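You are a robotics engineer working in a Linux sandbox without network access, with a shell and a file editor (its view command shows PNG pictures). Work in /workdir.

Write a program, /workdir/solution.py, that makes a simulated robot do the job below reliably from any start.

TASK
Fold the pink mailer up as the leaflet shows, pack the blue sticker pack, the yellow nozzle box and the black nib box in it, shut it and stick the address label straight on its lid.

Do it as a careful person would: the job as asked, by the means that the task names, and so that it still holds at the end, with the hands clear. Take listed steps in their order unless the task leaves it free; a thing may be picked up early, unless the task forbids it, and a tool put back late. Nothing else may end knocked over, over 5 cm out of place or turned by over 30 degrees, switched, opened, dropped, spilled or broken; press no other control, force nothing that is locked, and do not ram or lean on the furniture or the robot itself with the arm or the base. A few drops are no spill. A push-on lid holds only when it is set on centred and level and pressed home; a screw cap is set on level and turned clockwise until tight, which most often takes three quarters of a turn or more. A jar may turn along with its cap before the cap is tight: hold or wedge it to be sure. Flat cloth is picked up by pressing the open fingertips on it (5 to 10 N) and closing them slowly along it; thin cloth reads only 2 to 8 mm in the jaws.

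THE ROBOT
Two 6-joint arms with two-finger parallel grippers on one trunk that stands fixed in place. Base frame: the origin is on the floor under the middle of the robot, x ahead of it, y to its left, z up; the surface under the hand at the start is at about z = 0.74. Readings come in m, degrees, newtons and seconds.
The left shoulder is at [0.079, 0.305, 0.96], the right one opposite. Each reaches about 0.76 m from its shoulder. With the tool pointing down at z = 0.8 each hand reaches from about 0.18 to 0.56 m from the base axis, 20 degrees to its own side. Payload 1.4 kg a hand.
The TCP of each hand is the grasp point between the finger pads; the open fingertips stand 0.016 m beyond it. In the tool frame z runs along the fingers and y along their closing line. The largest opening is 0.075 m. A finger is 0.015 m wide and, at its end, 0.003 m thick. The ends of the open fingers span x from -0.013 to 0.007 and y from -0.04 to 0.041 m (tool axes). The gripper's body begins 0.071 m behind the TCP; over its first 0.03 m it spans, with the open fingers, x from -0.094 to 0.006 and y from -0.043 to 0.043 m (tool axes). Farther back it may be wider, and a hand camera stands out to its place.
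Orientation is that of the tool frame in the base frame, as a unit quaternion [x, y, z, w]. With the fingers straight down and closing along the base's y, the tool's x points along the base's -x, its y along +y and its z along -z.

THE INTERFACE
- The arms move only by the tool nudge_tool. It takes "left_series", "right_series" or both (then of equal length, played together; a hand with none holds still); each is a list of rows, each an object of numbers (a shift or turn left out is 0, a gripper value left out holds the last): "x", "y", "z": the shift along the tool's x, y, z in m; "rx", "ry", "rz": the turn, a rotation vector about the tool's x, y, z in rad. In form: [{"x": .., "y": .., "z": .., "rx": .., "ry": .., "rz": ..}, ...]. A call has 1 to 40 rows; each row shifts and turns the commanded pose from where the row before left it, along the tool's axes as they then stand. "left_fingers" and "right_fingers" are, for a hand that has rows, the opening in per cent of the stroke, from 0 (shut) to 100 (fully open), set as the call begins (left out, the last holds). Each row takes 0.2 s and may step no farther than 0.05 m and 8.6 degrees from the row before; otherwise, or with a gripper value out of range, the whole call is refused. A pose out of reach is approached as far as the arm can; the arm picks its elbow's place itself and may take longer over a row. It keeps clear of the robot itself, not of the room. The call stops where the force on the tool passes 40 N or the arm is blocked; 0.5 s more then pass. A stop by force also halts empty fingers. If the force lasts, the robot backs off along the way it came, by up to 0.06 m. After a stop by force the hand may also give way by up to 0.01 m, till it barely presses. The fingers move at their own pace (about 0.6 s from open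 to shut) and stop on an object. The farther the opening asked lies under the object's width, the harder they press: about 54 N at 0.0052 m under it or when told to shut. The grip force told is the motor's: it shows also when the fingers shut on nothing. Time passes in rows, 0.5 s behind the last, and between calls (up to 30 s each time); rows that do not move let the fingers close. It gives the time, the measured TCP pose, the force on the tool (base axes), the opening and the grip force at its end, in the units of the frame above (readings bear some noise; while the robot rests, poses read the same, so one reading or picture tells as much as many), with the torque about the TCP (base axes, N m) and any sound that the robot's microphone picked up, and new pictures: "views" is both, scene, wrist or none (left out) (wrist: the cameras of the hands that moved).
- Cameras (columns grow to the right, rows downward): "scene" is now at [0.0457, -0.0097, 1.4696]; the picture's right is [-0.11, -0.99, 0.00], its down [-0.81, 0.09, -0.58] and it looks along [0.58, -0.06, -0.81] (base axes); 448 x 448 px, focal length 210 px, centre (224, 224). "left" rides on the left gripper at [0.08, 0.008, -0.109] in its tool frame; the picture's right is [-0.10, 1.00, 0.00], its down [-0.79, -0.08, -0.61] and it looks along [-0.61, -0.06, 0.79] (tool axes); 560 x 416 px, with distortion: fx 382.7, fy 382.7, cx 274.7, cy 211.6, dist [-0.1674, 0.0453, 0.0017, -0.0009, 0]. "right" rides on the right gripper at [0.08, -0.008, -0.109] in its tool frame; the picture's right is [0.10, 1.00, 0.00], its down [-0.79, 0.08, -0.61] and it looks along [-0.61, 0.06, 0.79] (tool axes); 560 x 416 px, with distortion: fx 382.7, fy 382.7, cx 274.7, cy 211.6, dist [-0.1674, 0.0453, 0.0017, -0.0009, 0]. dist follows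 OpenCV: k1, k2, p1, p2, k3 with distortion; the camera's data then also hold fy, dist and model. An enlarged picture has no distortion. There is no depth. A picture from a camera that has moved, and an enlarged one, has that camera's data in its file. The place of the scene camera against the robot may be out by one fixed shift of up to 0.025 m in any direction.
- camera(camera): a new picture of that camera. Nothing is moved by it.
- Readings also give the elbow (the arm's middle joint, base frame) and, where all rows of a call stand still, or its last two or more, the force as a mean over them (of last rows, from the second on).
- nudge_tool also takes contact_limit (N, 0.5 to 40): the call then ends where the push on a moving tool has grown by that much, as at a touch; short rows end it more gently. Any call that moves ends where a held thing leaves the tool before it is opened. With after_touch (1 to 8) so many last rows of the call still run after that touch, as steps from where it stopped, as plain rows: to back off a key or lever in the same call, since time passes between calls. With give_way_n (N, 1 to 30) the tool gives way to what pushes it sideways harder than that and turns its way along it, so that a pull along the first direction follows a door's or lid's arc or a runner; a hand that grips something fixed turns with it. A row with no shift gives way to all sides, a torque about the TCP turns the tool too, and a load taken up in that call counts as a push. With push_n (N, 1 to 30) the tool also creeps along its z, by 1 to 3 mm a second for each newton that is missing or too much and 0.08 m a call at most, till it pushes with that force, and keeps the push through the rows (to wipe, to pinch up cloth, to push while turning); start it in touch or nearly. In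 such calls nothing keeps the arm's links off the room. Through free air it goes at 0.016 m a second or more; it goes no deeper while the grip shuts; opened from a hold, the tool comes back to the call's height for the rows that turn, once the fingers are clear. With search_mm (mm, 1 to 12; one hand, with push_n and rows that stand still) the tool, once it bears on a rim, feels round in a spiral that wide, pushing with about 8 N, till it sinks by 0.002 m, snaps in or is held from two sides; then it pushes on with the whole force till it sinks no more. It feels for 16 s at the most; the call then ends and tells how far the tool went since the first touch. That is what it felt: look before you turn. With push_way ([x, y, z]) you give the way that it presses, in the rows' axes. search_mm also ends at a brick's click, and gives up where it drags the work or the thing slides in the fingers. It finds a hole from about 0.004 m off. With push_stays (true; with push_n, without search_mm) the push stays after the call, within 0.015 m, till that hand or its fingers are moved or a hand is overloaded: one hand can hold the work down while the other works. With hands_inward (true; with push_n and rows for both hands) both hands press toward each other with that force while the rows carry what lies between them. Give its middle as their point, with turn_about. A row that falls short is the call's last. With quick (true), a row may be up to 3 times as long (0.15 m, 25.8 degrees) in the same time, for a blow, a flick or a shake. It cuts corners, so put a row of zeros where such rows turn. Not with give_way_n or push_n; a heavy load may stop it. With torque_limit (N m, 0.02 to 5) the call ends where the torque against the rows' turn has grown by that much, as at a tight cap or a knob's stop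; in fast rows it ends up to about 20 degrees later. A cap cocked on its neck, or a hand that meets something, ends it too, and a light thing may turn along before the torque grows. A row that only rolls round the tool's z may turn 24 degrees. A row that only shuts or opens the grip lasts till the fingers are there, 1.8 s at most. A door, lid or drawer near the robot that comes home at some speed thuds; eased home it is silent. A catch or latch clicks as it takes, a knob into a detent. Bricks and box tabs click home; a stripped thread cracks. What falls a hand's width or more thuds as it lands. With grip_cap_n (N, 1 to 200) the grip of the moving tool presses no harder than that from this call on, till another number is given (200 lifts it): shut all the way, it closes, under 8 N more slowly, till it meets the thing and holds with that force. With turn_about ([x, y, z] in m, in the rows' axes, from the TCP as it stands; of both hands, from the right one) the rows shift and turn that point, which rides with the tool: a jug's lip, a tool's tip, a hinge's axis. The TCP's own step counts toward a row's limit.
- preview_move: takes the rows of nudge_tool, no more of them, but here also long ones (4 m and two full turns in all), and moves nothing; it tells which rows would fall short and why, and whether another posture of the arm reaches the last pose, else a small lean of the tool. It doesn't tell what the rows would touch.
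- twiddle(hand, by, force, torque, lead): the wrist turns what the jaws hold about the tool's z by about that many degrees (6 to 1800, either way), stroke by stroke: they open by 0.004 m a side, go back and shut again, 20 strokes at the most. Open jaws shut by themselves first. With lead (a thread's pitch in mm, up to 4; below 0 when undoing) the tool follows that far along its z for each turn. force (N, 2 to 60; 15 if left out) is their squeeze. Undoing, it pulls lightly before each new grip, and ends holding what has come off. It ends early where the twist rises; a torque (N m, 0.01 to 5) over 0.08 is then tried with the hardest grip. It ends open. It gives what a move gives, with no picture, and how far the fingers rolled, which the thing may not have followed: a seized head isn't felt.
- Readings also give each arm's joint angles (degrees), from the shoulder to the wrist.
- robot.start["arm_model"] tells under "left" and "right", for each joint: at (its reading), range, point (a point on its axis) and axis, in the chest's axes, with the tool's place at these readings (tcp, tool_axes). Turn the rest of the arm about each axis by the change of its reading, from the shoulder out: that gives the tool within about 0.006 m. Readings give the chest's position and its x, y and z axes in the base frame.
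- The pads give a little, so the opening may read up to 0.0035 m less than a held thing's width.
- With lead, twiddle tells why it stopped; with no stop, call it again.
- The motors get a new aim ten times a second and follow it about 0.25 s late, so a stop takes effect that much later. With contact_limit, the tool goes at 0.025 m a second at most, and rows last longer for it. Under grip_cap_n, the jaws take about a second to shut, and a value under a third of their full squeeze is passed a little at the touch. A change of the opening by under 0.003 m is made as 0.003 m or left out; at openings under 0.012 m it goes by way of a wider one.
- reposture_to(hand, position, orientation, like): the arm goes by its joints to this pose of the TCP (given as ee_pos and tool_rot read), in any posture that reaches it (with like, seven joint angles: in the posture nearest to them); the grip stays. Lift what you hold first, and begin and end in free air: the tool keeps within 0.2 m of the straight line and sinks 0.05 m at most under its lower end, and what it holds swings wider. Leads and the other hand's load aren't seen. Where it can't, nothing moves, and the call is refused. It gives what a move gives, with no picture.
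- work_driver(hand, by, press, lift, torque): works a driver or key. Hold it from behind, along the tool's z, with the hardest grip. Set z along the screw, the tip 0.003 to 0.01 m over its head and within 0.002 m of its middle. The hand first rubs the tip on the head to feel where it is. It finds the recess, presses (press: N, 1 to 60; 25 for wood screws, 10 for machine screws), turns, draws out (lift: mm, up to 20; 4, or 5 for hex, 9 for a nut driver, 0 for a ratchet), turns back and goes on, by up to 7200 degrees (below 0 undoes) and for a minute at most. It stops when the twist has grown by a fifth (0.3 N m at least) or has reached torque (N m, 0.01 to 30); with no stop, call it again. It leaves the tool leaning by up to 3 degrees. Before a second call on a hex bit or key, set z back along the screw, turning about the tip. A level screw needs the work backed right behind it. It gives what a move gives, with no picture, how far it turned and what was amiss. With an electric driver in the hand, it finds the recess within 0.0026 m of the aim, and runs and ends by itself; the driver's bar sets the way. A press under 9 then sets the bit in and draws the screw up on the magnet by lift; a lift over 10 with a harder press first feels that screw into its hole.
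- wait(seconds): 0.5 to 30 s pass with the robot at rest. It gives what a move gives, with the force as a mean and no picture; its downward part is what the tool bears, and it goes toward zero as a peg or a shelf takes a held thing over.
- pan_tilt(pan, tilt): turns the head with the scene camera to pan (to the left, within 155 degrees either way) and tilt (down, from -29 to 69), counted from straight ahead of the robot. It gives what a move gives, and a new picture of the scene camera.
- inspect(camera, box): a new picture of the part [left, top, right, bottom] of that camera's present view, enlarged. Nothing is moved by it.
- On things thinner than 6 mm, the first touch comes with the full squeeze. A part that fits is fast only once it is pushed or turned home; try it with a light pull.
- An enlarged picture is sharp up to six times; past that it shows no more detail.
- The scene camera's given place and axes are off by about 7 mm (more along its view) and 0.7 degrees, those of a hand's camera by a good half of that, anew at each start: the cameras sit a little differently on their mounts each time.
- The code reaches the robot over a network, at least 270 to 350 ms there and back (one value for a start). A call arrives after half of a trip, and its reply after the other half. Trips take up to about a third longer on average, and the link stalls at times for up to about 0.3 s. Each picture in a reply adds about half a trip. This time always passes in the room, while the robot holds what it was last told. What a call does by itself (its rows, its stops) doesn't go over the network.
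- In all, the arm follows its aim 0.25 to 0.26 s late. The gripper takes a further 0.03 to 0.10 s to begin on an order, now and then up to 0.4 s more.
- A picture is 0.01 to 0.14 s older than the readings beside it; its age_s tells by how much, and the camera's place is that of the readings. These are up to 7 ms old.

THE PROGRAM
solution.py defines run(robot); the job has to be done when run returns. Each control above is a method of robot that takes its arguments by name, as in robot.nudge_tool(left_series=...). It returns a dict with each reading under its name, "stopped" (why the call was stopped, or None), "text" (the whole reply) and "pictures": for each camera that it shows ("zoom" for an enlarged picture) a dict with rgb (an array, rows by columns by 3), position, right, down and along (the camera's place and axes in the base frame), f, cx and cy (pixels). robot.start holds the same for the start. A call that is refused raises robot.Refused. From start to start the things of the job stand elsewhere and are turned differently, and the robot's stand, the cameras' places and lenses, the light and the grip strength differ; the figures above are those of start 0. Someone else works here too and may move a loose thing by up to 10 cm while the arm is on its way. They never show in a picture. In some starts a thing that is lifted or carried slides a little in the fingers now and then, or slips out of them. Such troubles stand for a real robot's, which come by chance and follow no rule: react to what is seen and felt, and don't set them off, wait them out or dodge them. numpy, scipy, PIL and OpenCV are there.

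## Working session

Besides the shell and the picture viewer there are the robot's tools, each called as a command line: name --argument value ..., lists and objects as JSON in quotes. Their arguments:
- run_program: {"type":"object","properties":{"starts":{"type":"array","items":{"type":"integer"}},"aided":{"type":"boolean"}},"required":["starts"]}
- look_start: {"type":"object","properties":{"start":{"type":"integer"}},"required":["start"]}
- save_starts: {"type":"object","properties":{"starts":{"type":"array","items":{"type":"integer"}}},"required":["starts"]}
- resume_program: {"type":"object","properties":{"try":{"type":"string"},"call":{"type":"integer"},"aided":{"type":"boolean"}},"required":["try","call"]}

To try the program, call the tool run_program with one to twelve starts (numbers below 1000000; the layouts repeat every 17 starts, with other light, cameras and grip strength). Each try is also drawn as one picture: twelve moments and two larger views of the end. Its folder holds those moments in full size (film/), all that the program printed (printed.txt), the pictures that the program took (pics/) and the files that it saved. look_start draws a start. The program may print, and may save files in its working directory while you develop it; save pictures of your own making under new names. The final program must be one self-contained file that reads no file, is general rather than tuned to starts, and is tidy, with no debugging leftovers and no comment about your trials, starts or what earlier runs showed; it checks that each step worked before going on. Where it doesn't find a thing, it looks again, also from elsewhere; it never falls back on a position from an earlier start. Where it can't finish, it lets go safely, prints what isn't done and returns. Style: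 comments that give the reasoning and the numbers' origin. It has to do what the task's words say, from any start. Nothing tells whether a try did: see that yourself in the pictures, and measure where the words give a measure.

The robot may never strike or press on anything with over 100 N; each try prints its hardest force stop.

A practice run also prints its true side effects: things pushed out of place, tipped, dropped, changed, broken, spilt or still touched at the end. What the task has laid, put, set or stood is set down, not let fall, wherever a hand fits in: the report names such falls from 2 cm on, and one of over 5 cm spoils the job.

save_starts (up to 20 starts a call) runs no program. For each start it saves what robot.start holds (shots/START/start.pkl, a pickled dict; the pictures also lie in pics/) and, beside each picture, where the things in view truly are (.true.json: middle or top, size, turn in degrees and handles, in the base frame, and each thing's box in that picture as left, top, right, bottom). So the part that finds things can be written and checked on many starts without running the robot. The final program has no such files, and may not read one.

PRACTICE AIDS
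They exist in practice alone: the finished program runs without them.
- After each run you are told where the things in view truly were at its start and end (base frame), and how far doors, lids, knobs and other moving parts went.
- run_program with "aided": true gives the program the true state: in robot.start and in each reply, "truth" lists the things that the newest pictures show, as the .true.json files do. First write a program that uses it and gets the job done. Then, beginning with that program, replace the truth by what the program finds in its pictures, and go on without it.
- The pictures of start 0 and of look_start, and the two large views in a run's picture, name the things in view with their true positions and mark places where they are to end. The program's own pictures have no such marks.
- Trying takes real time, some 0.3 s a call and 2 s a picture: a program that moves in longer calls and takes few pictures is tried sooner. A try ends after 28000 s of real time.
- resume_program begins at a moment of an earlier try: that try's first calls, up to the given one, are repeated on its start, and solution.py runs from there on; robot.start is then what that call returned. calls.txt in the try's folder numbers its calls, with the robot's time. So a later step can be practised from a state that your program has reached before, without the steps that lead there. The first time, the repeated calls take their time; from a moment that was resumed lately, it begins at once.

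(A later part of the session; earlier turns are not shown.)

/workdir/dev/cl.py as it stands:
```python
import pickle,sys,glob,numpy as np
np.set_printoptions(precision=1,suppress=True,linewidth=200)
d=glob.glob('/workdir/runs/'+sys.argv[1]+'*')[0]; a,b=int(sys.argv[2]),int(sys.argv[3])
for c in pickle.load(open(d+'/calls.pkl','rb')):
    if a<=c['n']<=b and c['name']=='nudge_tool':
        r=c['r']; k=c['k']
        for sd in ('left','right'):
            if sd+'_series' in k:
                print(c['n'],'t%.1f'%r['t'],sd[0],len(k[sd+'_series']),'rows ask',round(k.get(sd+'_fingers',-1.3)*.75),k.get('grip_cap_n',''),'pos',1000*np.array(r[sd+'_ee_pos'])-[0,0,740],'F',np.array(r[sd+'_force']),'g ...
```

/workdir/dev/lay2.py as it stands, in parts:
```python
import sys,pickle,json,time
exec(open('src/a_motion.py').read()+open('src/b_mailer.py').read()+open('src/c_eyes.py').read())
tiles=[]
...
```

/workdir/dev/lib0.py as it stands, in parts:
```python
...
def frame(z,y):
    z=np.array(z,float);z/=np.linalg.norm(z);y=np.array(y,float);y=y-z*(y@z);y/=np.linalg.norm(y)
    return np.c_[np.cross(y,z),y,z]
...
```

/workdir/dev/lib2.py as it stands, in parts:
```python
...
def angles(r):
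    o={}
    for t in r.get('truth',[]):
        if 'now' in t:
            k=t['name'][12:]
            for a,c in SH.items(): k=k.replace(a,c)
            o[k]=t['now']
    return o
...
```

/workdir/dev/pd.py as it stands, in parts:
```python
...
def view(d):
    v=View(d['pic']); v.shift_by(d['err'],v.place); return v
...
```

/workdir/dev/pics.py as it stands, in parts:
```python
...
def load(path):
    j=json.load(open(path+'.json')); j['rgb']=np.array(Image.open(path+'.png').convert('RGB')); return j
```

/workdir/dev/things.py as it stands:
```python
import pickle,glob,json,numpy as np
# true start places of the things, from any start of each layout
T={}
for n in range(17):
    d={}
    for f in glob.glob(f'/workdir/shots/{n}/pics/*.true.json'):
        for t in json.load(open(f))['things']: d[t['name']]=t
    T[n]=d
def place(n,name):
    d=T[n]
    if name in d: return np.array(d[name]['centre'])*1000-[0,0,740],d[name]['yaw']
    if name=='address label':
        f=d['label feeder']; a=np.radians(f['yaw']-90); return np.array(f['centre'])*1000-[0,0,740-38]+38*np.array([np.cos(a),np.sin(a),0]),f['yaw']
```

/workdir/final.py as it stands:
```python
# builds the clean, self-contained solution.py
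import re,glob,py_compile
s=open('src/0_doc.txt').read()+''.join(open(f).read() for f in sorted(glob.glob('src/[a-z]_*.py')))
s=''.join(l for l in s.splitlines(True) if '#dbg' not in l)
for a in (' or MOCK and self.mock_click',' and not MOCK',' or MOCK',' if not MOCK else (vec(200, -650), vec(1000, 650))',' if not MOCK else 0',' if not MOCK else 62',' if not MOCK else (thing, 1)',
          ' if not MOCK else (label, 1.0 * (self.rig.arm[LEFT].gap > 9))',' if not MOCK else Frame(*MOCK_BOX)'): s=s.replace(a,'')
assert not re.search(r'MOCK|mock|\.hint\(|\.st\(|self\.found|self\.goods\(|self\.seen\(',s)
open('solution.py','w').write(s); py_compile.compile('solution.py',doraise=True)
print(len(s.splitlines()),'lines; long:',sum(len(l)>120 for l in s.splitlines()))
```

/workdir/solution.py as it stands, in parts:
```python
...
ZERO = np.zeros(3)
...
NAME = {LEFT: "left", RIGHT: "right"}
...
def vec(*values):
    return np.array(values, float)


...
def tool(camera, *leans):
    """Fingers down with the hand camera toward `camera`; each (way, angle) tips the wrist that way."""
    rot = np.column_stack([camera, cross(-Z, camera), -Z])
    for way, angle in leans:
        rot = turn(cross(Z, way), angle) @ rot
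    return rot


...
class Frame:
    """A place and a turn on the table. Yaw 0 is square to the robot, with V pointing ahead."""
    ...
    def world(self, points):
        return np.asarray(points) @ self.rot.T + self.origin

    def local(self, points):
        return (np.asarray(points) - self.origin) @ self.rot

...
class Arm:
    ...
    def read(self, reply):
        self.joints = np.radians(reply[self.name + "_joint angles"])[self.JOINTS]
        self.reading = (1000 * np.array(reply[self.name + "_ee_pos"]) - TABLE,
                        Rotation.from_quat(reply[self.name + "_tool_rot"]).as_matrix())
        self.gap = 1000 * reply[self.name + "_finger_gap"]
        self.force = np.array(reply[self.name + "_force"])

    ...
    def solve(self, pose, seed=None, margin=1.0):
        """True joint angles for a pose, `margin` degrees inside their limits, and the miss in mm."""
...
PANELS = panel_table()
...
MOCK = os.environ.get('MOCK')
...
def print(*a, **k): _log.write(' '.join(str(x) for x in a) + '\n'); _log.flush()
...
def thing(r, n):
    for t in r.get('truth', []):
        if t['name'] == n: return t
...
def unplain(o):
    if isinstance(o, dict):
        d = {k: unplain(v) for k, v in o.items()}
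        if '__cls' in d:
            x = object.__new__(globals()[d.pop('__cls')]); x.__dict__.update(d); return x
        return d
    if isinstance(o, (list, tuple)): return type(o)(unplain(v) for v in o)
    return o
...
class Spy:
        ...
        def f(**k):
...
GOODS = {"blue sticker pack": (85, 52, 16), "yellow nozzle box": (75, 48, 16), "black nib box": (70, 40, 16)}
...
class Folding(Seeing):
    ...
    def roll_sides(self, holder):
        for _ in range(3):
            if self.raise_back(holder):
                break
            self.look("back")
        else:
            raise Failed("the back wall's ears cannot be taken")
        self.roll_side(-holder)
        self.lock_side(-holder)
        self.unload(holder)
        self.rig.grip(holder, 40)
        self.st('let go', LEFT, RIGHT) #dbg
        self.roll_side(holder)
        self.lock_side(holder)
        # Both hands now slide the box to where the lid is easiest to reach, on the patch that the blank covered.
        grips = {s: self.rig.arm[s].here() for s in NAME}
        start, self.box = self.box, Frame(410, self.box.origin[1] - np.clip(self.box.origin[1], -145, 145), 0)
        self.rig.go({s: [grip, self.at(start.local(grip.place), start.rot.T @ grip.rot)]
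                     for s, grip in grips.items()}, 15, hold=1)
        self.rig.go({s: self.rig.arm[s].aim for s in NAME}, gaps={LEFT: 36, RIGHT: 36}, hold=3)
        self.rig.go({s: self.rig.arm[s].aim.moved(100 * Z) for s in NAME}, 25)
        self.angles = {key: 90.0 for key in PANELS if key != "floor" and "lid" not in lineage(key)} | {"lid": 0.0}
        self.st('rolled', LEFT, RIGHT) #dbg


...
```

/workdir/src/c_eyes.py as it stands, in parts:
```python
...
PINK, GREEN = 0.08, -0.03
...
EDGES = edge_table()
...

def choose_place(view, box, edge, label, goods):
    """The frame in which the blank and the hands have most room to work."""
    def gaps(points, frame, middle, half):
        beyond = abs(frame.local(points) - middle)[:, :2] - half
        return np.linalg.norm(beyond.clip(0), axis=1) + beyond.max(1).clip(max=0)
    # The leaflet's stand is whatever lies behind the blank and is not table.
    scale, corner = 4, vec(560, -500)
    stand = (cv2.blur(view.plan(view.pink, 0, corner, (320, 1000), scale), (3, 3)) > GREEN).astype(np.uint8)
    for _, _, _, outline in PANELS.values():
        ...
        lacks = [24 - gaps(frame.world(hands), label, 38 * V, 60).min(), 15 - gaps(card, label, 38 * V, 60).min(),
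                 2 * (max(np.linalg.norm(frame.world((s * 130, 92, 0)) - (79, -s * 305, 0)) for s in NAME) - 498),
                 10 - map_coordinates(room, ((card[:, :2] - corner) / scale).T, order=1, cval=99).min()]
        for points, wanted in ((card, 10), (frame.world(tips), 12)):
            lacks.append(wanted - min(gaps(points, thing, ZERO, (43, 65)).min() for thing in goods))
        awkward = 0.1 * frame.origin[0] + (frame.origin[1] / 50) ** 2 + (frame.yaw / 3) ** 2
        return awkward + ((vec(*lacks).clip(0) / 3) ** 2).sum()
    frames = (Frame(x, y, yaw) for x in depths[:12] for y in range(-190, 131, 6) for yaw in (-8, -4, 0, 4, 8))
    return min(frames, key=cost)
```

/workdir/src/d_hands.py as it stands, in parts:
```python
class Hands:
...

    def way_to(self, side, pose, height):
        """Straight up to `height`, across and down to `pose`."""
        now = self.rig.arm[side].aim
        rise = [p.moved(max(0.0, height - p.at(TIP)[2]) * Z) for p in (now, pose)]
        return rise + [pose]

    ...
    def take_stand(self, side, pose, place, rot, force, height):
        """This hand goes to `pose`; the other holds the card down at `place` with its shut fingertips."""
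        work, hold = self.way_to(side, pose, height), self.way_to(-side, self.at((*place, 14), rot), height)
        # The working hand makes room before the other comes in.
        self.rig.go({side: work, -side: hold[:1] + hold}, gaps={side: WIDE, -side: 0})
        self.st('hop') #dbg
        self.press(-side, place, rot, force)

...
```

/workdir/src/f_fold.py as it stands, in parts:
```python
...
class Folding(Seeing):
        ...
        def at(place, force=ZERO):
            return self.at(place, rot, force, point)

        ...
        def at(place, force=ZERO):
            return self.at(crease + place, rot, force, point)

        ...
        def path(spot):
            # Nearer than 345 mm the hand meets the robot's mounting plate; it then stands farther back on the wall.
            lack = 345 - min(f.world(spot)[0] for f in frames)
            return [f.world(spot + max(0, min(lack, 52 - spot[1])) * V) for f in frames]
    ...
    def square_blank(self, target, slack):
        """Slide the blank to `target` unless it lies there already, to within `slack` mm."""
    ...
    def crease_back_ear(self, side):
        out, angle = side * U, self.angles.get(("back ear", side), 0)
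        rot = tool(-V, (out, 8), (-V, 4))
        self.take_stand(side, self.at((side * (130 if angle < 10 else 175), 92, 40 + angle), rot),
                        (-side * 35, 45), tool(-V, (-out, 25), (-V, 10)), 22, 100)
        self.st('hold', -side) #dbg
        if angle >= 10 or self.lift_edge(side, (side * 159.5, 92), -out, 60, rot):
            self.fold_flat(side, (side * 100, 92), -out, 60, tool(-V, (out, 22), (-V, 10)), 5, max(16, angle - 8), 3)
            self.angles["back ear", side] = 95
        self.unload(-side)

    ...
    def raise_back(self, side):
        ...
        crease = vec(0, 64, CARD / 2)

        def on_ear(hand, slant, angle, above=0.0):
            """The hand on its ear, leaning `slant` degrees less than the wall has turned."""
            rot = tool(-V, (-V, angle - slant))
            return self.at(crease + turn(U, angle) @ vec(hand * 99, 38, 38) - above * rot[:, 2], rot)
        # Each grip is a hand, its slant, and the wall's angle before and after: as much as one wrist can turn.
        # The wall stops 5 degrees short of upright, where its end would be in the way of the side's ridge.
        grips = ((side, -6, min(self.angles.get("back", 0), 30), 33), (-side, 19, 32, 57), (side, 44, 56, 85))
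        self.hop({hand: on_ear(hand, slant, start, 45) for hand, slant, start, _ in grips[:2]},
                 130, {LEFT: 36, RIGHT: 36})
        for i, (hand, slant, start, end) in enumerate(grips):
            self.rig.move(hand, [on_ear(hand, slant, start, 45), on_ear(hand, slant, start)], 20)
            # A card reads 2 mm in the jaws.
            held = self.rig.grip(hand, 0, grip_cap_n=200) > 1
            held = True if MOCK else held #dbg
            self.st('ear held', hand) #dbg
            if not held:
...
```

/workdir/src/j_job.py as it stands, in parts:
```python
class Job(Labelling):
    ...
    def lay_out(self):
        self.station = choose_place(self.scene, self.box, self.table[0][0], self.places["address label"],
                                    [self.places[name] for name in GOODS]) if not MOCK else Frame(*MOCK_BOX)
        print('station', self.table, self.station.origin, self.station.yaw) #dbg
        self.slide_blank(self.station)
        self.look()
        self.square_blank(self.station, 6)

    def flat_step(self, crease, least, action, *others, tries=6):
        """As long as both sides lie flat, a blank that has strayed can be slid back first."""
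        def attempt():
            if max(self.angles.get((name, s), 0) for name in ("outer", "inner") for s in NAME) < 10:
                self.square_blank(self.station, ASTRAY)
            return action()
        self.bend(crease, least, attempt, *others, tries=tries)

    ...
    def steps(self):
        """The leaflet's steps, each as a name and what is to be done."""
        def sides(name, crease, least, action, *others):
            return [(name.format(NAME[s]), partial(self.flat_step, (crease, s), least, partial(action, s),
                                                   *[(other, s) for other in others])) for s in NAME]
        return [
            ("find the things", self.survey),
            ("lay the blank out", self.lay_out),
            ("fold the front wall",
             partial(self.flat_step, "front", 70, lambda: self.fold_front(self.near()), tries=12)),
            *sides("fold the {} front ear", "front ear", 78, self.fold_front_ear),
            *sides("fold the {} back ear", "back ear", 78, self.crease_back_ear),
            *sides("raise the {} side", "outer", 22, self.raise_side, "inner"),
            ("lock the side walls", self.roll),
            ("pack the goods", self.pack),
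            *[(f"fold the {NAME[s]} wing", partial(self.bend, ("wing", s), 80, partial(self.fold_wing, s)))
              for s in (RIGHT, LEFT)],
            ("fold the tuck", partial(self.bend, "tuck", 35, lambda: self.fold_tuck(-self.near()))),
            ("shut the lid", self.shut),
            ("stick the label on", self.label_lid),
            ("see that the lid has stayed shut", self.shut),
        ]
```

```bash
cd /workdir && sed -n '114,170p' runs/068_start23/log.txt | cut -c1-190; python3 dev/cl.py 068_start23 171 215 | grep " l " | cut -c1-150; for y in -150 -130 -110; do echo "== $y"; ONLY=elbow,feed python3 dev/mock.py 6 376,$y,2 2>&1 | awk '/^  [a-z0-9(]/{printf "[%s]%s;",h,$0; next} {h=$(NF-1)" "$NF}' | sed 's/.*\[raise\]//' ; echo; done
```

```text
== raise the right side: call 170 t=450
[173]earheld r(99,103,42.2)F(1,-0,2)g2 Rbe=90 |-2,-1 y1 t0
[174]swung r(98,75,57.4)F(1,-1,11)g2  |-2,-0 y1 t0
[176]earheld l(-99,75,53.9)F(3,3,2)g2 Lbe=90 |-2,-0 y1 t0
[179]swung l(-101,51,54.3)F(5,4,1)g2 Lbe=88 |16,17 y1 t8
[181]earheld r(102,54,56.6)F(1,-1,2)g2 Lo=40 Rbe=92 Ro=35 |6,10 y3 t0
[184]swung r(99,30,44.1)F(1,4,0)g2 bW=84 |4,7 y4 t2
[185]held r(100,21,38.4)F(1,-1,9)g2  |4,0 y4 t0
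[186]ready l(-227,22,68.0)F(-1,1,3)g44 r(100,21,38.3)F(0,-0,9)g2  |4,0 y4 t0
[187]up l(-101,21,110.3)F(-4,-2,1)g44 r(100,21,38.3)F(1,-1,8)g2 Lo=82 |4,0 y4 t0
[188]75 l(-71,20,82.8)F(1,2,4)g44 r(100,21,38.3)F(1,1,8)g2 Lbe=92 Li=42 Lo=90 Lt=42 |4,-1 y4 t0
[189]120 l(-80,21,56.4)F(-1,-1,6)g44 r(100,21,38.3)F(0,-1,8)g2 Lfe=89 Li=67 Lo=88 Lt=74 |4,-1 y4 t0
[190]14 l(-103,23,41.6)F(-3,-1,3)g30 r(100,21,38.3)F(0,-0,8)g2 Li=74 |5,-1 y4 t0
[191]0 l(-103,26,33.0)F(-3,-1,3)g25 r(100,21,38.3)F(1,-0,8)g2 Lbe=90 Li=91 Lt=71 |5,-1 y4 t0
[192]squeezed l(-102,27,33.0)F(-6,0,7)g9 r(102,21,38.5)F(1,-4,10)g2 Li=112 Lo=90 Lt=68 |6,1 y3 t0
[193]eased l(-99,25,30.9)F(6,2,-2)g15 r(102,21,38.4)F(-0,-3,8)g2 Li=109 Lt=66 Rbe=94 |7,-1 y4 t0
  !! 194 stopped in row 3 (left hand): the held thing left the tool; the commanded pose is now the measured one
[196]light l(-102,27,29.2)F(-2,-1,3)g8 r(101,21,37.7)F(-0,0,10)g2 Li=113 Rbe=92 |3,3 y3 t0
[197]palm l(-98,-39,80.2)F(-1,-6,24)g8 r(101,21,37.6)F(1,1,7)g2 Lt=68 |3,3 y3 t0
[198]open l(-97,-40,78.7)F(-2,-2,23)g14 r(101,21,37.5)F(-0,-0,9)g2 Li=109 Lt=70 |4,2 y3 t0
[199]palm l(-98,-40,78.9)F(-3,-3,22)g9 r(101,21,37.5)F(0,-0,10)g2  |4,2 y3 t0
[200]open l(-97,-39,78.7)F(-2,-3,23)g14 r(101,21,37.5)F(0,-1,8)g2  |4,2 y3 t0
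[201]palm l(-98,-40,78.8)F(-2,-2,23)g9 r(101,21,37.3)F(-1,0,10)g2 Li=110 |4,2 y3 t0
[202]open l(-97,-39,78.7)F(-0,-3,22)g14 r(101,21,37.3)F(1,0,9)g2 Li=109 |4,2 y3 t0
[204]squeezed l(-103,25,30.1)F(-7,-0,4)g8 r(101,21,37.3)F(1,-1,10)g2 Li=112 |4,3 y2 t1
[205]eased l(-100,24,28.2)F(-3,-2,0)g15 r(102,21,37.7)F(-0,2,8)g2 Li=109 Lt=65 |4,3 y3 t0
[206]light l(-101,24,26.6)F(1,1,-1)g8 r(102,21,37.5)F(-1,0,10)g2 Li=113 Lt=67 |4,3 y2 t0
[207]palm l(-98,-42,79.0)F(-2,-4,26)g8 r(102,21,37.4)F(0,2,8)g2  |4,3 y2 t0
[208]open l(-96,-41,78.3)F(-1,-5,26)g15 r(102,21,37.4)F(0,1,7)g2 Li=100 Lt=73 |4,3 y2 t0
  !! 209 stopped in row 3 (left hand): the held thing left the tool; the commanded pose is now the measured one
  !! 210 stopped in row 3 (left hand): the held thing left the tool; the commanded pose is now the measured one
[211]palm l(-99,-40,77.7)F(2,0,22)g8 r(103,25,39.7)F(0,-2,4)g2 Li=111 Lt=69 |5,6 y2 t0
[212]open l(-97,-39,78.1)F(-1,-1,23)g14 r(103,24,39.4)F(0,-1,1)g2 Li=108 |5,6 y1 t0
[213]palm l(-97,-40,78.5)F(-1,-1,23)g9 r(104,24,39.2)F(0,-1,1)g2 Li=110 |5,6 y1 t0
[214]open l(-96,-38,78.6)F(-3,-3,24)g14 r(104,24,39.1)F(1,0,1)g2  |5,6 y1 t0
[216]squeezed l(-100,26,29.8)F(-6,-1,3)g8 r(104,24,39.1)F(2,-0,1)g2  |6,6 y1 t1
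[217]eased l(-100,24,28.5)F(4,1,-1)g15 r(102,24,39.2)F(0,-1,2)g2 Lt=66 |5,4 y2 t0
  !! 218 stopped in row 3 (left hand): the held thing left the tool; the commanded pose is now the measured one
[219]light l(-100,24,26.3)F(0,1,-0)g9 r(103,24,39.4)F(-1,0,0)g2 Li=114 |4,5 y2 t0
[220]palm l(-98,-42,78.6)F(-0,-3,24)g9 r(103,24,39.3)F(-1,0,1)g2 Li=108 Lt=72 |4,4 y2 t0
[221]open l(-97,-41,78.8)F(-2,-3,25)g13 r(103,24,39.3)F(0,-0,1)g2 Li=106 Lt=70 |4,5 y2 t0
[222]palm l(-97,-41,79.0)F(-3,-2,25)g10 r(103,24,39.3)F(-1,-1,1)g2 Lfe=91 Li=110 |5,5 y2 t0
[223]open l(-97,-40,78.4)F(-0,-1,24)g14 r(103,24,39.4)F(-1,-2,1)g2 Li=104 Lt=71 |5,5 y2 t0
[224]palm l(-97,-40,78.8)F(-3,-3,24)g9 r(103,24,39.3)F(0,-1,-0)g2 Li=110 |5,5 y2 t0
[225]open l(-97,-40,78.5)F(-0,-3,24)g14 r(103,24,39.3)F(1,-1,-0)g2 Li=104 |5,5 y2 t0
[227]squeezed l(-101,26,31.0)F(-5,-1,3)g8 r(103,24,39.4)F(1,-0,1)g2 Li=112 Lt=68 |6,6 y1 t1
[228]eased l(-100,25,29.5)F(6,2,-3)g15 r(102,24,39.6)F(-0,-0,2)g2 Li=110 Lt=65 |4,4 y3 t0
[229]light l(-102,26,27.0)F(6,1,0)g10 r(103,24,39.5)F(0,-0,1)g2 Li=113 |4,4 y2 t0
[230]palm l(-98,-41,78.8)F(-3,-5,26)g8 r(103,24,39.4)F(1,-0,-0)g2 Li=110 Lt=71 |5,4 y2 t0
[231]open l(-97,-41,78.3)F(-1,-3,25)g14 r(103,24,39.4)F(0,-1,1)g2 Li=104 |5,4 y2 t0
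[232]palm l(-97,-41,79.1)F(-1,-3,23)g10 r(103,24,39.4)F(1,-0,2)g2 Li=110 Lt=69 |5,4 y2 t0
[233]open l(-96,-40,78.9)F(-3,-5,24)g14 r(103,24,39.5)F(1,-0,1)g2 Li=104 Lt=71 |5,5 y2 t0
[234]palm l(-98,-41,78.4)F(-1,-1,25)g9 r(103,24,39.4)F(0,0,1)g2 Li=110 |5,5 y2 t0
[235]open l(-96,-40,78.7)F(-2,-4,24)g14 r(103,24,39.5)F(0,-0,1)g2  |5,5 y2 t0
FAILED the tabs of the left wall do not lock
171 t456.5 l 18 rows ask 36  pos [443.1 -82.7 119.8] F [-7.1  7.5 -0.7] gap 36.0 G 0.1 q [ 44.  66.  30.  70. 100.  48.] 
175 t463.6 l 4 rows ask -1  pos [452.7 -81.5  78.1] F [ 0.9 -1.1  0.9] gap 36.0 G 0.1 q [ 44.  69.  34.  64. 100.  47.] 
176 t465.5 l 4 rows ask 0 200 pos [453.4 -80.5  76.7] F [ 2.7 -3.   1.8] gap 2.1 G 58.4 q [ 44.  69.  34.  63. 100.  47.] 
179 t470.9 l 5 rows ask -1  pos [419.8 -79.7  78.1] F [ 3.8 -5.   0.6] gap 2.1 G 57.8 q [ 53.  45.  85.  22. 120.  49.] 
182 t476.7 l 4 rows ask 36  pos [421.9 -83.   78.4] F [ 0.3  0.1 -1.4] gap 36.1 G 0.1 q [ 52.  45.  85.  20. 120.  50.] 
183 t478.7 l 6 rows ask -1  pos [368.7  -4.2 155.2] F [ 3.9 -2.3 -0.4] gap 36.1 G 0.0 q [ 44.  12. 119.  10.  99.  50.] 
186 t484.4 l 5 rows ask 44  pos [390.7  77.8  90.4] F [0.5 0.8 3. ] gap 44.1 G 0.2 q [ 35.  15. 144. -30. 103.  42.] 
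187 t488.4 l 15 rows ask -1  pos [389.5 -47.  127.3] F [-1.7  3.6  1.2] gap 44.0 G 0.0 q [ 46.  22. 134. -38. 102.  60.] 
188 t491.9 l 13 rows ask -1  pos [389.  -78.2 100.2] F [ 1.7 -0.9  4.1] gap 44.2 G 1.9 q [ 49.  31. 128. -40. 104.  62.] 
189 t494.4 l 8 rows ask -1  pos [390.9 -70.6  76.5] F [-0.9  1.4  5.9] gap 44.4 G 1.4 q [ 50.  33. 125. -33. 109.  59.] 
190 t496.0 l 4 rows ask 32 20 pos [389.5 -89.3  71.9] F [-1.   2.8  3.4] gap 30.5 G 1.5 q [ 55.  37. 108.  -8. 119.  55.] 
191 t497.5 l 3 rows ask 26 20 pos [392.2 -91.6  56.4] F [-1.4  2.7  3. ] gap 25.3 G 1.2 q [ 58.  44.  95.   9. 128.  53.] 
192 t499.8 l 7 rows ask 0 200 pos [393.6 -88.9  55. ] F [-0.1  5.6  6.7] gap 8.7 G 57.5 q [ 58.  46.  91.  15. 130.  54.] 
193 t501.0 l 2 rows ask 15  pos [391.3 -87.7  54.5] F [ 1.8 -6.  -2. ] gap 14.8 G 0.6 q [ 58.  43.  97.   6. 127.  53.] 
194 t502.8 l 3 rows ask 9  pos [394.6 -85.5  54.7] F [0.6 0.3 1.2] gap 8.7 G 58.0 q [ 57.  44.  97.   7. 128.  53.] stopped in row 3 (left hand): the 
196 t505.7 l 3 rows ask 9  pos [393.5 -84.9  52.6] F [-0.9  1.7  3.5] gap 8.5 G 57.5 q [ 57.  44.  97.   7. 127.  53.] 
197 t508.0 l 7 rows ask -1  pos [393.4 -82.4  47. ] F [-5.7  0.6 24.1] gap 8.5 G 56.8 q [ 58.  45.  97.   6. 129.  53.] 
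198 t510.5 l 4 rows ask 14  pos [392.1 -85.1  44.6] F [-2.2  2.4 23.5] gap 13.9 G 0.4 q [ 58.  45.  97.   6. 127.  53.] 
199 t512.4 l 4 rows ask 8  pos [392.1 -83.8  44.7] F [-3.2  3.  22.1] gap 9.1 G 23.1 q [ 58.  45.  97.   6. 128.  52.] 
200 t514.3 l 4 rows ask 14  pos [392.6 -85.2  44.6] F [-3.2  1.5 22.6] gap 14.0 G 0.1 q [ 57.  45.  97.   6. 127.  52.] 
201 t516.4 l 4 rows ask 6  pos [392.2 -84.4  44.7] F [-1.8  2.  22.7] gap 9.0 G 36.7 q [ 58.  45.  97.   6. 127.  52.] 
202 t518.1 l 4 rows ask 14  pos [392.5 -85.4  44.5] F [-2.8  0.3 22.3] gap 13.9 G 0.0 q [ 57.  45.  97.   6. 127.  52.] 
203 t520.0 l 5 rows ask 18  pos [392.6 -87.2  49.7] F [ 1.8 -4.   1.3] gap 17.9 G 0.3 q [ 57.  44.  97.   6. 127.  52.] 
204 t522.1 l 6 rows ask 0 200 pos [391.7 -88.   52. ] F [-0.5  6.9  4.5] gap 8.5 G 57.8 q [ 58.  46.  90.  15. 129.  54.] 
205 t523.5 l 2 rows ask 15  pos [390.3 -87.   51.7] F [-1.8  3.3  0. ] gap 14.7 G 0.4 q [ 57.  44.  96.   8. 126.  53.] 
206 t525.0 l 3 rows ask 9  pos [390.7 -85.4  50.1] F [ 0.8 -0.8 -0.6] gap 8.5 G 58.2 q [ 57.  44.  97.   8. 126.  52.] 
207 t527.3 l 7 rows ask -1  pos [389.8 -83.6  44.1] F [-4.   2.3 25.8] gap 8.5 G 58.0 q [ 58.  45.  97.   7. 127.  53.] 
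208 t529.0 l 4 rows ask 14  pos [390.3 -86.5  43.9] F [-4.7  1.1 26. ] gap 15.3 G 17.9 q [ 58.  45.  97.   6. 127.  53.] 
209 t530.9 l 4 rows ask 8  pos [394.1 -85.4  50. ] F [-0.6  0.7  6.9] gap 8.5 G 46.8 q [ 58.  44.  97.   6. 128.  53.] stopped in row 3 (left hand): t
211 t534.9 l 7 rows ask 8  pos [391.9 -83.4  43.5] F [ 0.1 -2.2 21.9] gap 8.5 G 46.4 q [ 57.  45.  98.   5. 127.  52.] 
212 t536.8 l 4 rows ask 14  pos [393.2 -85.7  44.3] F [-1.3  0.5 22.6] gap 13.6 G 0.2 q [ 57.  45.  98.   5. 127.  53.] 
213 t538.7 l 4 rows ask 6  pos [392.1 -85.5  44.6] F [-1.1  0.7 22.6] gap 8.8 G 29.4 q [ 58.  45.  97.   5. 127.  52.] 
214 t540.6 l 4 rows ask 14  pos [393.5 -86.5  44.7] F [-3.   3.4 23.6] gap 13.9 G 0.2 q [ 57.  45.  97.   5. 127.  52.] 
215 t542.5 l 5 rows ask 18  pos [393.4 -86.   49.9] F [ 1.1 -0.7  0. ] gap 18.1 G 1.0 q [ 57.  44.  97.   6. 127.  53.] 
== -150
[0.0 0.0]  look elbow=49(l);[back ear]  hop elbow=24(l);[back ear]  touch elbow=44(l);[back ear]  22 elbow=40(l);[back ear]  top elbow=16(l);[back ear]  128 elbow=48(l);[back ear]  flat elbow=43(l);[back ear]  rest elbow=44(l);[left side]  hop feed=15(l:f+b/feeder);[left side]  touch feed=0(l:f+b/feeder);[left side]  top feed=19(l:f+b/feeder);[left side]  before feed=0(l:f+b/feeder);[left side]  60 feed=7(l:f+b/feeder);[side walls]  ear held elbow=21(l);[side walls]  ear held elbow=37(l);[side walls]  ready feed=8(l:f+b/feeder);[side walls]  up feed=15(l:f+b/feeder);[side walls]  rolled feed=6(l:f+b/feeder);[28.1 234.3]]  ready elbow=19(l) feed=20(l:cam/feeder);[28.1 234.3]]  ((-59, 112, 18, 5), array([-0.,  0.,  0.])) elbow=42(l) feed=19(l:cam/feeder);[28.1 234.3]]  ((-51, 103, 13, 5), array([-0., -0.,  0.])) elbow=43(l) feed=19(l:cam/feeder);[28.1 234.3]]  taken over elbow=41(l) feed=19(l:cam/feeder);[28.1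 234.3]]  released elbow=19(l);[-0.7] 0.0]  peeled feed=0(l:f-a/label);
== -130
[0.0 0.0]  look elbow=49(l);[front ear]  swept feed=11(l:cam/feeder);[back ear]  hop elbow=38(l);[back ear]  22 elbow=48(l);[back ear]  top elbow=33(l);[left side]  hop feed=0(l:f+b/feeder);[left side]  touch feed=0(l:f+b/feeder);[left side]  top feed=4(l:f+b/feeder);[left side]  before feed=0(l:f+a/feeder);[left side]  60 feed=0(l:f+b/feeder);[side walls]  ear held elbow=40(l);[side walls]  ear held elbow=48(l);[side walls]  ready feed=0(l:f+a/feeder);[side walls]  rolled feed=1(l:plate/feeder);[28.1 234.3]]  ready elbow=21(l) feed=19(l:cam/feeder);[28.1 234.3]]  ((-59, 112, 18, 5), array([-0.,  0.,  0.])) elbow=43(l) feed=18(l:cam/feeder);[28.1 234.3]]  ((-51, 103, 13, 5), array([-0., -0.,  0.])) elbow=44(l) feed=18(l:cam/feeder);[28.1 234.3]]  taken over elbow=42(l) feed=19(l:cam/feeder);[28.1 234.3]]  released elbow=21(l);[-0.7] 0.0]  peeled feed=0(l:f-a/label);
== -110
[0.0 0.0]  look elbow=49(l);[front ear]  swept feed=9(l:cam/feeder);[back ear]  hop elbow=46(l);[back ear]  top elbow=43(l);[back ear]  45 elbow=43(l) feed=20(l:f+b/feeder);[left side]  hop feed=0(l:f+a/feeder);[left side]  touch feed=0(l:f+a/feeder);[side walls]  ear held elbow=50(l);[side walls]  ready feed=0(l:f+a/feeder);[side walls]  rolled feed=1(l:plate/feeder);[28.1 234.3]]  ready elbow=21(l) feed=19(l:cam/feeder);[28.1 234.3]]  ((-59, 112, 18, 5), array([-0.,  0.,  0.])) elbow=43(l) feed=18(l:cam/feeder);[28.1 234.3]]  ((-51, 103, 13, 5), array([-0., -0.,  0.])) elbow=44(l) feed=18(l:cam/feeder);[28.1 234.3]]  taken over elbow=42(l) feed=19(l:cam/feeder);[28.1 234.3]]  released elbow=21(l);[-0.7] 0.0]  peeled feed=0(l:f-a/label);
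```

```bash
cd /workdir && python3 - <<'E'
p='src/c_eyes.py'; s=open(p).read()
i=s.index("def choose_place(")
print(repr(s[s.index("return min(frames, key=cost)"):]))
new='''class Room:
    """How much room the blank and the hands have between the other things on the table."""

    SCALE, CORNER = 4, vec(560, -500)   # the grid of the plan behind the blank
    OUTLINE = np.array([point for _, point, _, _ in EDGES][::4])
    TIPS = vec([-268, 0, 0], [268, 0, 0])
    # How far the fingers stand out, 75 mm over the table, as they lift the sides and the back ears.
    HANDS = np.array([(s * u, v, 0) for s in NAME
                      for u, v in ((290, -10), (295, 40), (295, 90), (215, 130), (215, 180))])

    def __init__(self, view, box, label, goods):
        self.label, self.goods = label, goods
        # The leaflet's stand is whatever lies behind the blank and is not table.
        plan = view.plan(view.pink, 0, self.CORNER, (320, 1000), self.SCALE)
        stand = (cv2.blur(plan, (3, 3)) > GREEN).astype(np.uint8)
        for _, _, _, outline in PANELS.values():
            cells = (box.world(outline)[:, 1::-1] - self.CORNER[::-1]) / self.SCALE
            cv2.fillConvexPoly(stand, np.rint(cells).astype(int), 0)
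        free = 1 - cv2.morphologyEx(stand, cv2.MORPH_OPEN, np.ones((9, 25)))
        self.to_stand = self.SCALE * cv2.distanceTransform(free, cv2.DIST_L2, 3)

    @staticmethod
    def gap(points, frame, middle, half):
        """The least distance of some points from a rectangle; below zero inside it."""
        beyond = abs(frame.local(points) - middle)[:, :2] - half
        return (np.linalg.norm(beyond.clip(0), axis=1) + beyond.max(1).clip(max=0)).min()

    def hands_lack(self, frame):
        """By how much the hands come too near the feeder or its label, and by how much they have to overreach."""
        hands = frame.world(self.HANDS)
        near = min(self.gap(hands, self.label, 38 * V, 60), self.gap(hands, self.label, ZERO, (30, 45)))
        # With upright fingers a hand reaches its back ear up to 500 mm from the shoulder.
        far = max(np.linalg.norm(frame.world((s * 130, 92, 0)) - (79, -s * 305, 0)) for s in NAME)
        return vec(24 - near, far - 498).clip(0)

    def cost(self, frame):
        card = frame.world(self.OUTLINE)
        cells = (card[:, :2] - self.CORNER) / self.SCALE
        lacks = [*self.hands_lack(frame) * (1, 2), 15 - self.gap(card, self.label, 38 * V, 60),
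                 10 - map_coordinates(self.to_stand, cells.T, order=1, cval=99).min()]
        # The board is low; it ends 65 by 43 mm from each thing.
        for points, wanted in ((card, 10), (frame.world(self.TIPS), 12)):
            lacks.append(wanted - min(self.gap(points, thing, ZERO, (43, 65)) for thing in self.goods))
        awkward = 0.1 * frame.origin[0] + (frame.origin[1] / 50) ** 2 + (frame.yaw / 3) ** 2
        return awkward + ((vec(*lacks).clip(0) / 3) ** 2).sum()

    def best_place(self, edge):
        """The frame in which to work on the blank, given the table's near `edge`."""
        # The hand that lifts the front wall has to stay 212 mm out, clear of the robot's mounting plate.
        # It needs table to stand on in front of the wall, or else the wall must overhang the table.
        depths = [x for x in range(366, 500, 4) if x - 135 > edge + 18 or edge - 54 < x - 135 < edge - 16]
        frames = (Frame(x, y, yaw) for x in depths[:12] for y in range(-190, 131, 6) for yaw in (-8, -4, 0, 4, 8))
        return min(frames, key=self.cost)
'''
s=s[:i]+new
open(p,'w').write(s)

p='src/j_job.py'; s=open(p).read()
s=s.replace("""        self.station = choose_place(self.scene, self.box, self.table[0][0], self.places["address label"],
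                                    [self.places[name] for name in GOODS]) if not MOCK else Frame(*MOCK_BOX)
""","""        self.room = Room(self.scene, self.box, self.places["address label"], [self.places[name] for name in GOODS]) if not MOCK else None
        self.station = self.room.best_place(self.table[0][0]) if not MOCK else Frame(*MOCK_BOX)
""")
s=s.replace("""    def flat_step(self""","""    def make_room(self):
        \"\"\"Folding the front ears can drag the blank by 15 mm: too much where the hands have little room.\"\"\"
        if MOCK: return #dbg
        print('lack', self.room.hands_lack(self.box), self.room.hands_lack(self.station)) #dbg
        if (self.room.hands_lack(self.box) > self.room.hands_lack(self.station) + 7).any():
            self.square_blank(self.station, 5)

    def flat_step(self""")
s=s.replace("""            *sides("fold the {} back ear\"""","""            ("make room for the hands", self.make_room),
            *sides("fold the {} back ear\"""")
open(p,'w').write(s)

p='src/d_hands.py'; s=open(p).read()
s=s.replace("""    def way_to(self""","""    def at_ease(self, side, pose_for, choices):
        \"\"\"The first choice whose pose leaves the elbow bent by 45 degrees, or else the last one.

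        A straighter arm swings, and from about 27 degrees its force reads so wildly that moves are stopped.
        \"\"\"
        arm = self.rig.arm[side]
        return next((c for c in choices if arm.solve(pose_for(c), arm.home)[0][2] > np.radians(45)), choices[-1])

    def way_to(self""")
open(p,'w').write(s)

p='src/f_fold.py'; s=open(p).read()
s=s.replace("""        rot = tool(-V, (out, 8), (-V, 4))
        self.take_stand(side, self.at((side * (130""","""        rots = [tool(-V, (out, 8), (-V, lean)) for lean in (4, 8, 12)]
        rot = self.at_ease(side, partial(self.at, (side * 105, 92, 55)), rots)
        self.take_stand(side, self.at((side * (130""")
s=s.replace("""        grips = ((side, -6, min(self.angles.get("back", 0), 30), 33), (-side, 19, 32, 57), (side, 44, 56, 85))
""","""        far = self.at_ease(-side, lambda slant: on_ear(-side, slant, 32, 45), (19, 13, 7))
        grips = ((side, -6, min(self.angles.get("back", 0), 30), 33), (-side, far, 32, 57), (side, 44, 56, 85))
""")
open(p,'w').write(s)
E
grep -n "MOCK" final.py; ./b.sh x5; cat > dev/stn2.py <<'E'
import os,sys,pickle
os.environ['MOCK']='0'; sys.path.insert(0,'/workdir'); sys.path.insert(0,'/workdir/dev')
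import solution as S, numpy as np, time
best=S.unplain(pickle.load(open('/workdir/dev/stn.pkl','rb')))
for k in sorted(best):
    n,d=best[k]; P=d['places']; t=time.process_time(); R=S.Room(d['scene'],d['box'],P['address label'],[P[g] for g in S.GOODS]); f=R.best_place(d['table'][0][0])
    print(k,n,f.origin[:2],f.yaw,'cost',round(R.cost(f)-36.6,1),'lack',R.hands_lack(f),'drift',R.hands_lack(S.Frame(f.origin[0]+10,f.origin[1]+2,f.yaw-2)),round(time.process_time()-t,1))
E
python3 dev/stn2.py
```

```text
'return min(frames, key=cost)\n'
5:for a in (' or MOCK and self.mock_click',' and not MOCK',' or MOCK',' if not MOCK else (vec(200, -650), vec(1000, 650))',' if not MOCK else 0',' if not MOCK else 62',' if not MOCK else (thing, 1)',
6:          ' if not MOCK else (label, 1.0 * (self.rig.arm[LEFT].gap > 9))',' if not MOCK else Frame(*MOCK_BOX)'): s=s.replace(a,'')
7:assert not re.search(r'MOCK|mock|\.hint\(|\.st\(|self\.found|self\.goods\(|self\.seen\(',s)
0 255 [366. -52.] 0 cost 1.3 lack [1.1 0. ] drift [4.4 0. ] 0.9
1 35 [366.   2.] 0 cost 0.0 lack [0. 0.] drift [0. 0.] 0.9
2 257 [370. -70.] 0 cost 3.7 lack [1.7 0. ] drift [0. 0.] 0.9
4 21 [390.   2.] 0 cost 2.4 lack [0. 0.] drift [1.6 0. ] 0.9
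5 226 [366. -82.] 0 cost 2.8 lack [1. 0.] drift [0. 0.] 0.9
6 261 [ 366. -172.] 4 cost 40.6 lack [12.2  4.9] drift [17.9 16.4] 0.9
8 263 [366. -82.] 0 cost 2.7 lack [0. 0.] drift [0. 0.] 0.9
9 60 [366. -58.] 0 cost 1.6 lack [1.6 0. ] drift [7.2 0. ] 0.9
10 27 [374. -40.] 0 cost 3.4 lack [0. 0.] drift [9.5 0. ] 0.9
11 249 [374.  50.] 0 cost 3.9 lack [4.3 0. ] drift [20.6  0. ] 0.9
12 250 [370.  -4.] -4 cost 2.2 lack [0. 0.] drift [6.6 0. ] 0.9
14 218 [366.   2.] 0 cost 0.0 lack [0. 0.] drift [0. 0.] 0.9
15 253 [370. -82.] 0 cost 3.2 lack [0.8 0. ] drift [9.4 0. ] 0.9
16 271 [ 366. -142.] 0 cost 8.1 lack [0. 0.] drift [2.7 8.1] 0.9
```

```bash
cd /workdir && sed -i "s/' if not MOCK else 62',/' if not MOCK else 62',' if not MOCK else None',/" final.py && cat > dev/m1.sh <<'E'
python3 dev/mock.py $1 $2 2>&1 | awk '/^  [a-z0-9(]/{if($1!="soft"&&$1!="hard"){sub(/, array.*\)\) /,") ");printf "[%s]%s;",h,$0}; next} /FAILED|Error/{print} /^[a-z]/{h=$(NF-1)" "$NF}'; echo
E
(Q=1 bash dev/m1.sh 6 376,-168,2 > /tmp/a1) & (Q=1 bash dev/m1.sh 6 388,-171,1.3 > /tmp/a2); wait; cat /tmp/a1; echo; cat /tmp/a2; (Q=1 bash dev/m1.sh 8 364,-71,0 > /tmp/a1) & (Q=1 bash dev/m1.sh 16 368,-138,0 > /tmp/a2); wait; echo; cat /tmp/a1; echo; cat /tmp/a2
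```

```text
[back ear]  top elbow=40(l);[back ear]  128 elbow=39(l);[back ear]  flat elbow=31(l);[back ear]  rest elbow=33(l);[left side]  touch feed=7(l:f+b/feeder);[left side]  22 feed=10(l:f+b/feeder);[left side]  before feed=8(l:f+b/feeder);[side walls]  ear held elbow=37(l);[the lid]  ready elbow=3(l);[the lid]  ((-59, 112, 18, 5)) elbow=39(l);[the lid]  taken over elbow=37(l);[the lid]  released elbow=13(l);[label on]  peeled feed=0(l:f-a/label);

[0.0 0.0]  look elbow=41(l);[front wall]  look elbow=35(l);[back ear]  hop elbow=32(l);[back ear]  top elbow=20(l);[back ear]  128 elbow=14(l);[back ear]  flat -miss=-6(l) elbow=15(l);[back ear]  rest -miss=-5(l) elbow=19(l);[back ear]  look elbow=39(l);[left side]  touch feed=10(l:f+b/feeder);[left side]  22 feed=13(l:f+b/feeder);[left side]  before feed=11(l:f+b/feeder);[right wing]  lid held -miss=-3(r);[the lid]  ready elbow=5(l);[the lid]  ((-59, 112, 18, 5)) elbow=38(l);[the lid]  ((-51, 103, 13, 5)) elbow=39(l);[the lid]  taken over elbow=37(l);[the lid]  released elbow=13(l);[label on]  peeled feed=0(l:f-a/label);

[the lid]  ready elbow=22(l);[the lid]  released elbow=22(l);[label on]  peeled feed=0(l:f-a/label);

[left side]  before feed=14(l:plate/feeder);[side walls]  ear held elbow=37(l);[the lid]  ready elbow=22(l) feed=1(l:cam/feeder);[the lid]  ((-59, 112, 18, 5)) feed=2(l:cam/feeder);[the lid]  taken over feed=3(l:cam/feeder);[the lid]  released elbow=22(l) feed=2(l:cam/feeder);[label on]  peeled feed=0(l:f-a/label);
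```

```bash
cd /workdir && cp solution.py /tmp/sol_keep.py && sed -i 's/start, self.box = self.box, Frame(410, self.box.origin\[1\] - np.clip(self.box.origin\[1\], -145, 145), 0)/start, self.box = self.box, Frame(*map(float, os.environ["FIN"].split(",")), 0)/' solution.py && for f in 410,0 398,0 386,0 ; do (FIN=$f bash dev/m1.sh 0 366,-52,0 | sed 's/.*side walls\]/]/' > /tmp/a1) & (FIN=${f%,*},-27 bash dev/m1.sh 6 376,-168,2 | sed 's/.*side walls\]/]/'> /tmp/a2); wait; echo "=== $f"; cat /tmp/a1; echo; cat /tmp/a2; done; cp /tmp/sol_keep.py solution.py
```

```text
=== 410,0
]  home card=0(r:plate/('outer', 1)) plates=0(r:f+b/('front ear', 1));[the goods]  down card=8(r:plate/front);[right wing]  lid held plates=0(l:f+b/lid);[right wing]  swept card=8(r:plate/tuck) plates=0(l:f+b/lid);[right wing]  clamped card=7(r:plate/tuck) plates=0(r:f+b/lid);[right wing]  wing card=7(r:plate/tuck);[left wing]  lid held plates=0(r:f+b/lid);[left wing]  swept card=8(l:plate/tuck) plates=0(r:f+b/lid);[left wing]  clamped card=7(l:plate/tuck) plates=0(r:f+b/lid);[left wing]  wing card=7(l:plate/tuck);[the tuck]  50 plates=0(l:f+b/tuck);[the lid]  ready joint=4(l4) elbow=22(l) plates=0(l:f-b/back);[the lid]  ((-59, 112, 18, 5)) elbow=44(l) plates=0(l:f-b/back);[the lid]  ((-51, 80, 13, 5)) elbow=44(l) plates=0(r:f+b/lid);[the lid]  taken over elbow=42(l) plates=0(l:f-b/back);[the lid]  released joint=4(l4) elbow=22(l);[label on]  peeled feed=0(l:f-a/label);

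]  home card=0(r:plate/('outer', 1)) plates=0(r:f+b/('front ear', 1));[the goods]  down card=8(r:plate/front);[right wing]  lid held joint=1(r4) -miss=-5(r) plates=0(l:f+b/lid);[right wing]  swept plates=0(l:f+b/lid);[right wing]  swept card=8(r:plate/tuck) plates=0(l:f+b/lid);[right wing]  clamped card=7(r:plate/tuck) plates=0(r:f+b/lid);[right wing]  wing card=7(r:plate/tuck);[left wing]  lid held plates=0(r:f+b/lid);[left wing]  swept card=8(l:plate/tuck) plates=0(r:f+b/lid);[left wing]  clamped card=7(l:plate/tuck) plates=0(r:f+b/lid);[left wing]  wing card=7(l:plate/tuck);[the tuck]  50 plates=0(l:f+b/tuck);[the lid]  ready joint=3(l4) -miss=-2(l) elbow=6(l) plates=0(l:f-b/back);[the lid]  ((-59, 112, 18, 5)) elbow=38(l) plates=0(l:f-b/back);[the lid]  ((-51, 80, 13, 5)) elbow=38(l) plates=0(r:f+b/lid);[the lid]  taken over elbow=36(l) plates=0(l:f-b/back);[the lid]  released joint=4(l4) -miss=-2(l) elbow=13(l);[label on]  peeled feed=0(l:f-a/label);
=== 398,0
]  home card=0(r:plate/('outer', 1)) plates=0(r:f+b/('front ear', 1));[the goods]  down card=8(r:plate/front);[right wing]  lid held plates=0(l:f+b/lid);[right wing]  swept card=8(r:plate/tuck) plates=0(l:f+b/lid);[right wing]  clamped card=7(r:plate/tuck) plates=0(r:f+b/lid);[right wing]  wing card=7(r:plate/tuck);[left wing]  lid held plates=0(r:f+b/lid);[left wing]  swept card=8(l:plate/tuck) plates=0(r:f+b/lid);[left wing]  clamped card=7(l:plate/tuck) plates=0(r:f+b/lid);[left wing]  wing card=7(l:plate/tuck);[the tuck]  50 plates=0(l:f+b/tuck);[the lid]  ready elbow=39(l) plates=0(l:f-b/back);[the lid]  ((-59, 112, 18, 5)) plates=0(l:f-b/back);[the lid]  ((-51, 80, 13, 5)) plates=0(r:f+b/lid);[the lid]  taken over plates=0(l:f-b/back);[the lid]  released elbow=39(l);[label on]  peeled feed=0(l:f-a/label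);

]  home card=0(r:plate/('outer', 1)) plates=0(r:f+b/('front ear', 1));[the goods]  down card=8(r:plate/front);[right wing]  lid held joint=3(r4) plates=0(l:f+b/lid);[right wing]  swept plates=0(l:f+b/lid);[right wing]  swept card=8(r:plate/tuck) plates=0(l:f+b/lid);[right wing]  clamped card=7(r:plate/tuck) plates=0(r:f+b/lid);[right wing]  wing card=7(r:plate/tuck);[left wing]  lid held plates=0(r:f+b/lid);[left wing]  swept card=8(l:plate/tuck) plates=0(r:f+b/lid);[left wing]  clamped card=7(l:plate/tuck) plates=0(r:f+b/lid);[left wing]  wing card=7(l:plate/tuck);[the tuck]  50 plates=0(l:f+b/tuck);[the lid]  ready elbow=34(l) feed=14(l:cam/feeder) plates=0(l:f-b/back);[the lid]  ((-59, 112, 18, 5)) elbow=48(l) plates=0(l:f-b/back) feed=13(l:cam/feeder);[the lid]  ((-51, 80, 13, 5)) elbow=48(l) plates=0(r:f+b/lid) feed=13(l:cam/feeder);[the lid]  taken over elbow=47(l) plates=0(l:f-b/back) feed=13(l:cam/feeder);[the lid]  released elbow=34(l);[label on]  peeled feed=0(l:f-a/label);
=== 386,0
]  home card=0(r:plate/('outer', 1)) plates=0(r:f+b/('front ear', 1));[the goods]  down card=8(r:plate/front);[right wing]  lid held plates=0(l:f+b/lid);[right wing]  swept card=8(r:plate/tuck) plates=0(l:f+b/lid);[right wing]  clamped card=7(r:plate/tuck) plates=0(r:f+b/lid);[right wing]  wing card=7(r:plate/tuck);[left wing]  lid held plates=0(r:f+b/lid);[left wing]  swept card=8(l:plate/tuck) plates=0(r:f+b/lid);[left wing]  clamped card=7(l:plate/tuck) plates=0(r:f+b/lid);[left wing]  wing card=7(l:plate/tuck);[the tuck]  50 plates=0(l:f+b/tuck);[the lid]  ready elbow=49(l) plates=0(l:f-b/back);[the lid]  ((-59, 112, 18, 5)) plates=0(l:f-b/back);[the lid]  ((-51, 80, 13, 5)) plates=0(r:f+b/lid);[the lid]  taken over plates=0(l:f-b/back);[the lid]  released elbow=49(l);[label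 on]  peeled feed=0(l:f-a/label);

]  home card=0(r:plate/('outer', 1)) plates=0(r:f+b/('front ear', 1));[the goods]  down card=8(r:plate/front);[right wing]  lid held plates=0(l:f+b/lid);[right wing]  swept card=8(r:plate/tuck) plates=0(l:f+b/lid);[right wing]  clamped card=7(r:plate/tuck) plates=0(r:f+b/lid);[right wing]  wing card=7(r:plate/tuck);[left wing]  lid held plates=0(r:f+b/lid);[left wing]  swept card=8(l:plate/tuck) plates=0(r:f+b/lid);[left wing]  clamped card=7(l:plate/tuck) plates=0(r:f+b/lid);[left wing]  wing card=7(l:plate/tuck);[the tuck]  50 plates=0(l:f+b/tuck);[the lid]  ready elbow=46(l) feed=2(l:cam/feeder) plates=0(l:f-b/back);[the lid]  ((-59, 112, 18, 5)) plates=0(l:f-b/back) feed=1(l:cam/feeder);[the lid]  ((-51, 80, 13, 5)) plates=0(r:f+b/lid) feed=1(l:cam/feeder);[the lid]  taken over plates=0(l:f-b/back) feed=2(l:cam/feeder);[the lid]  released elbow=46(l) feed=9(l:cam/feeder);[label on]  peeled feed=0(l:f-a/label);
```

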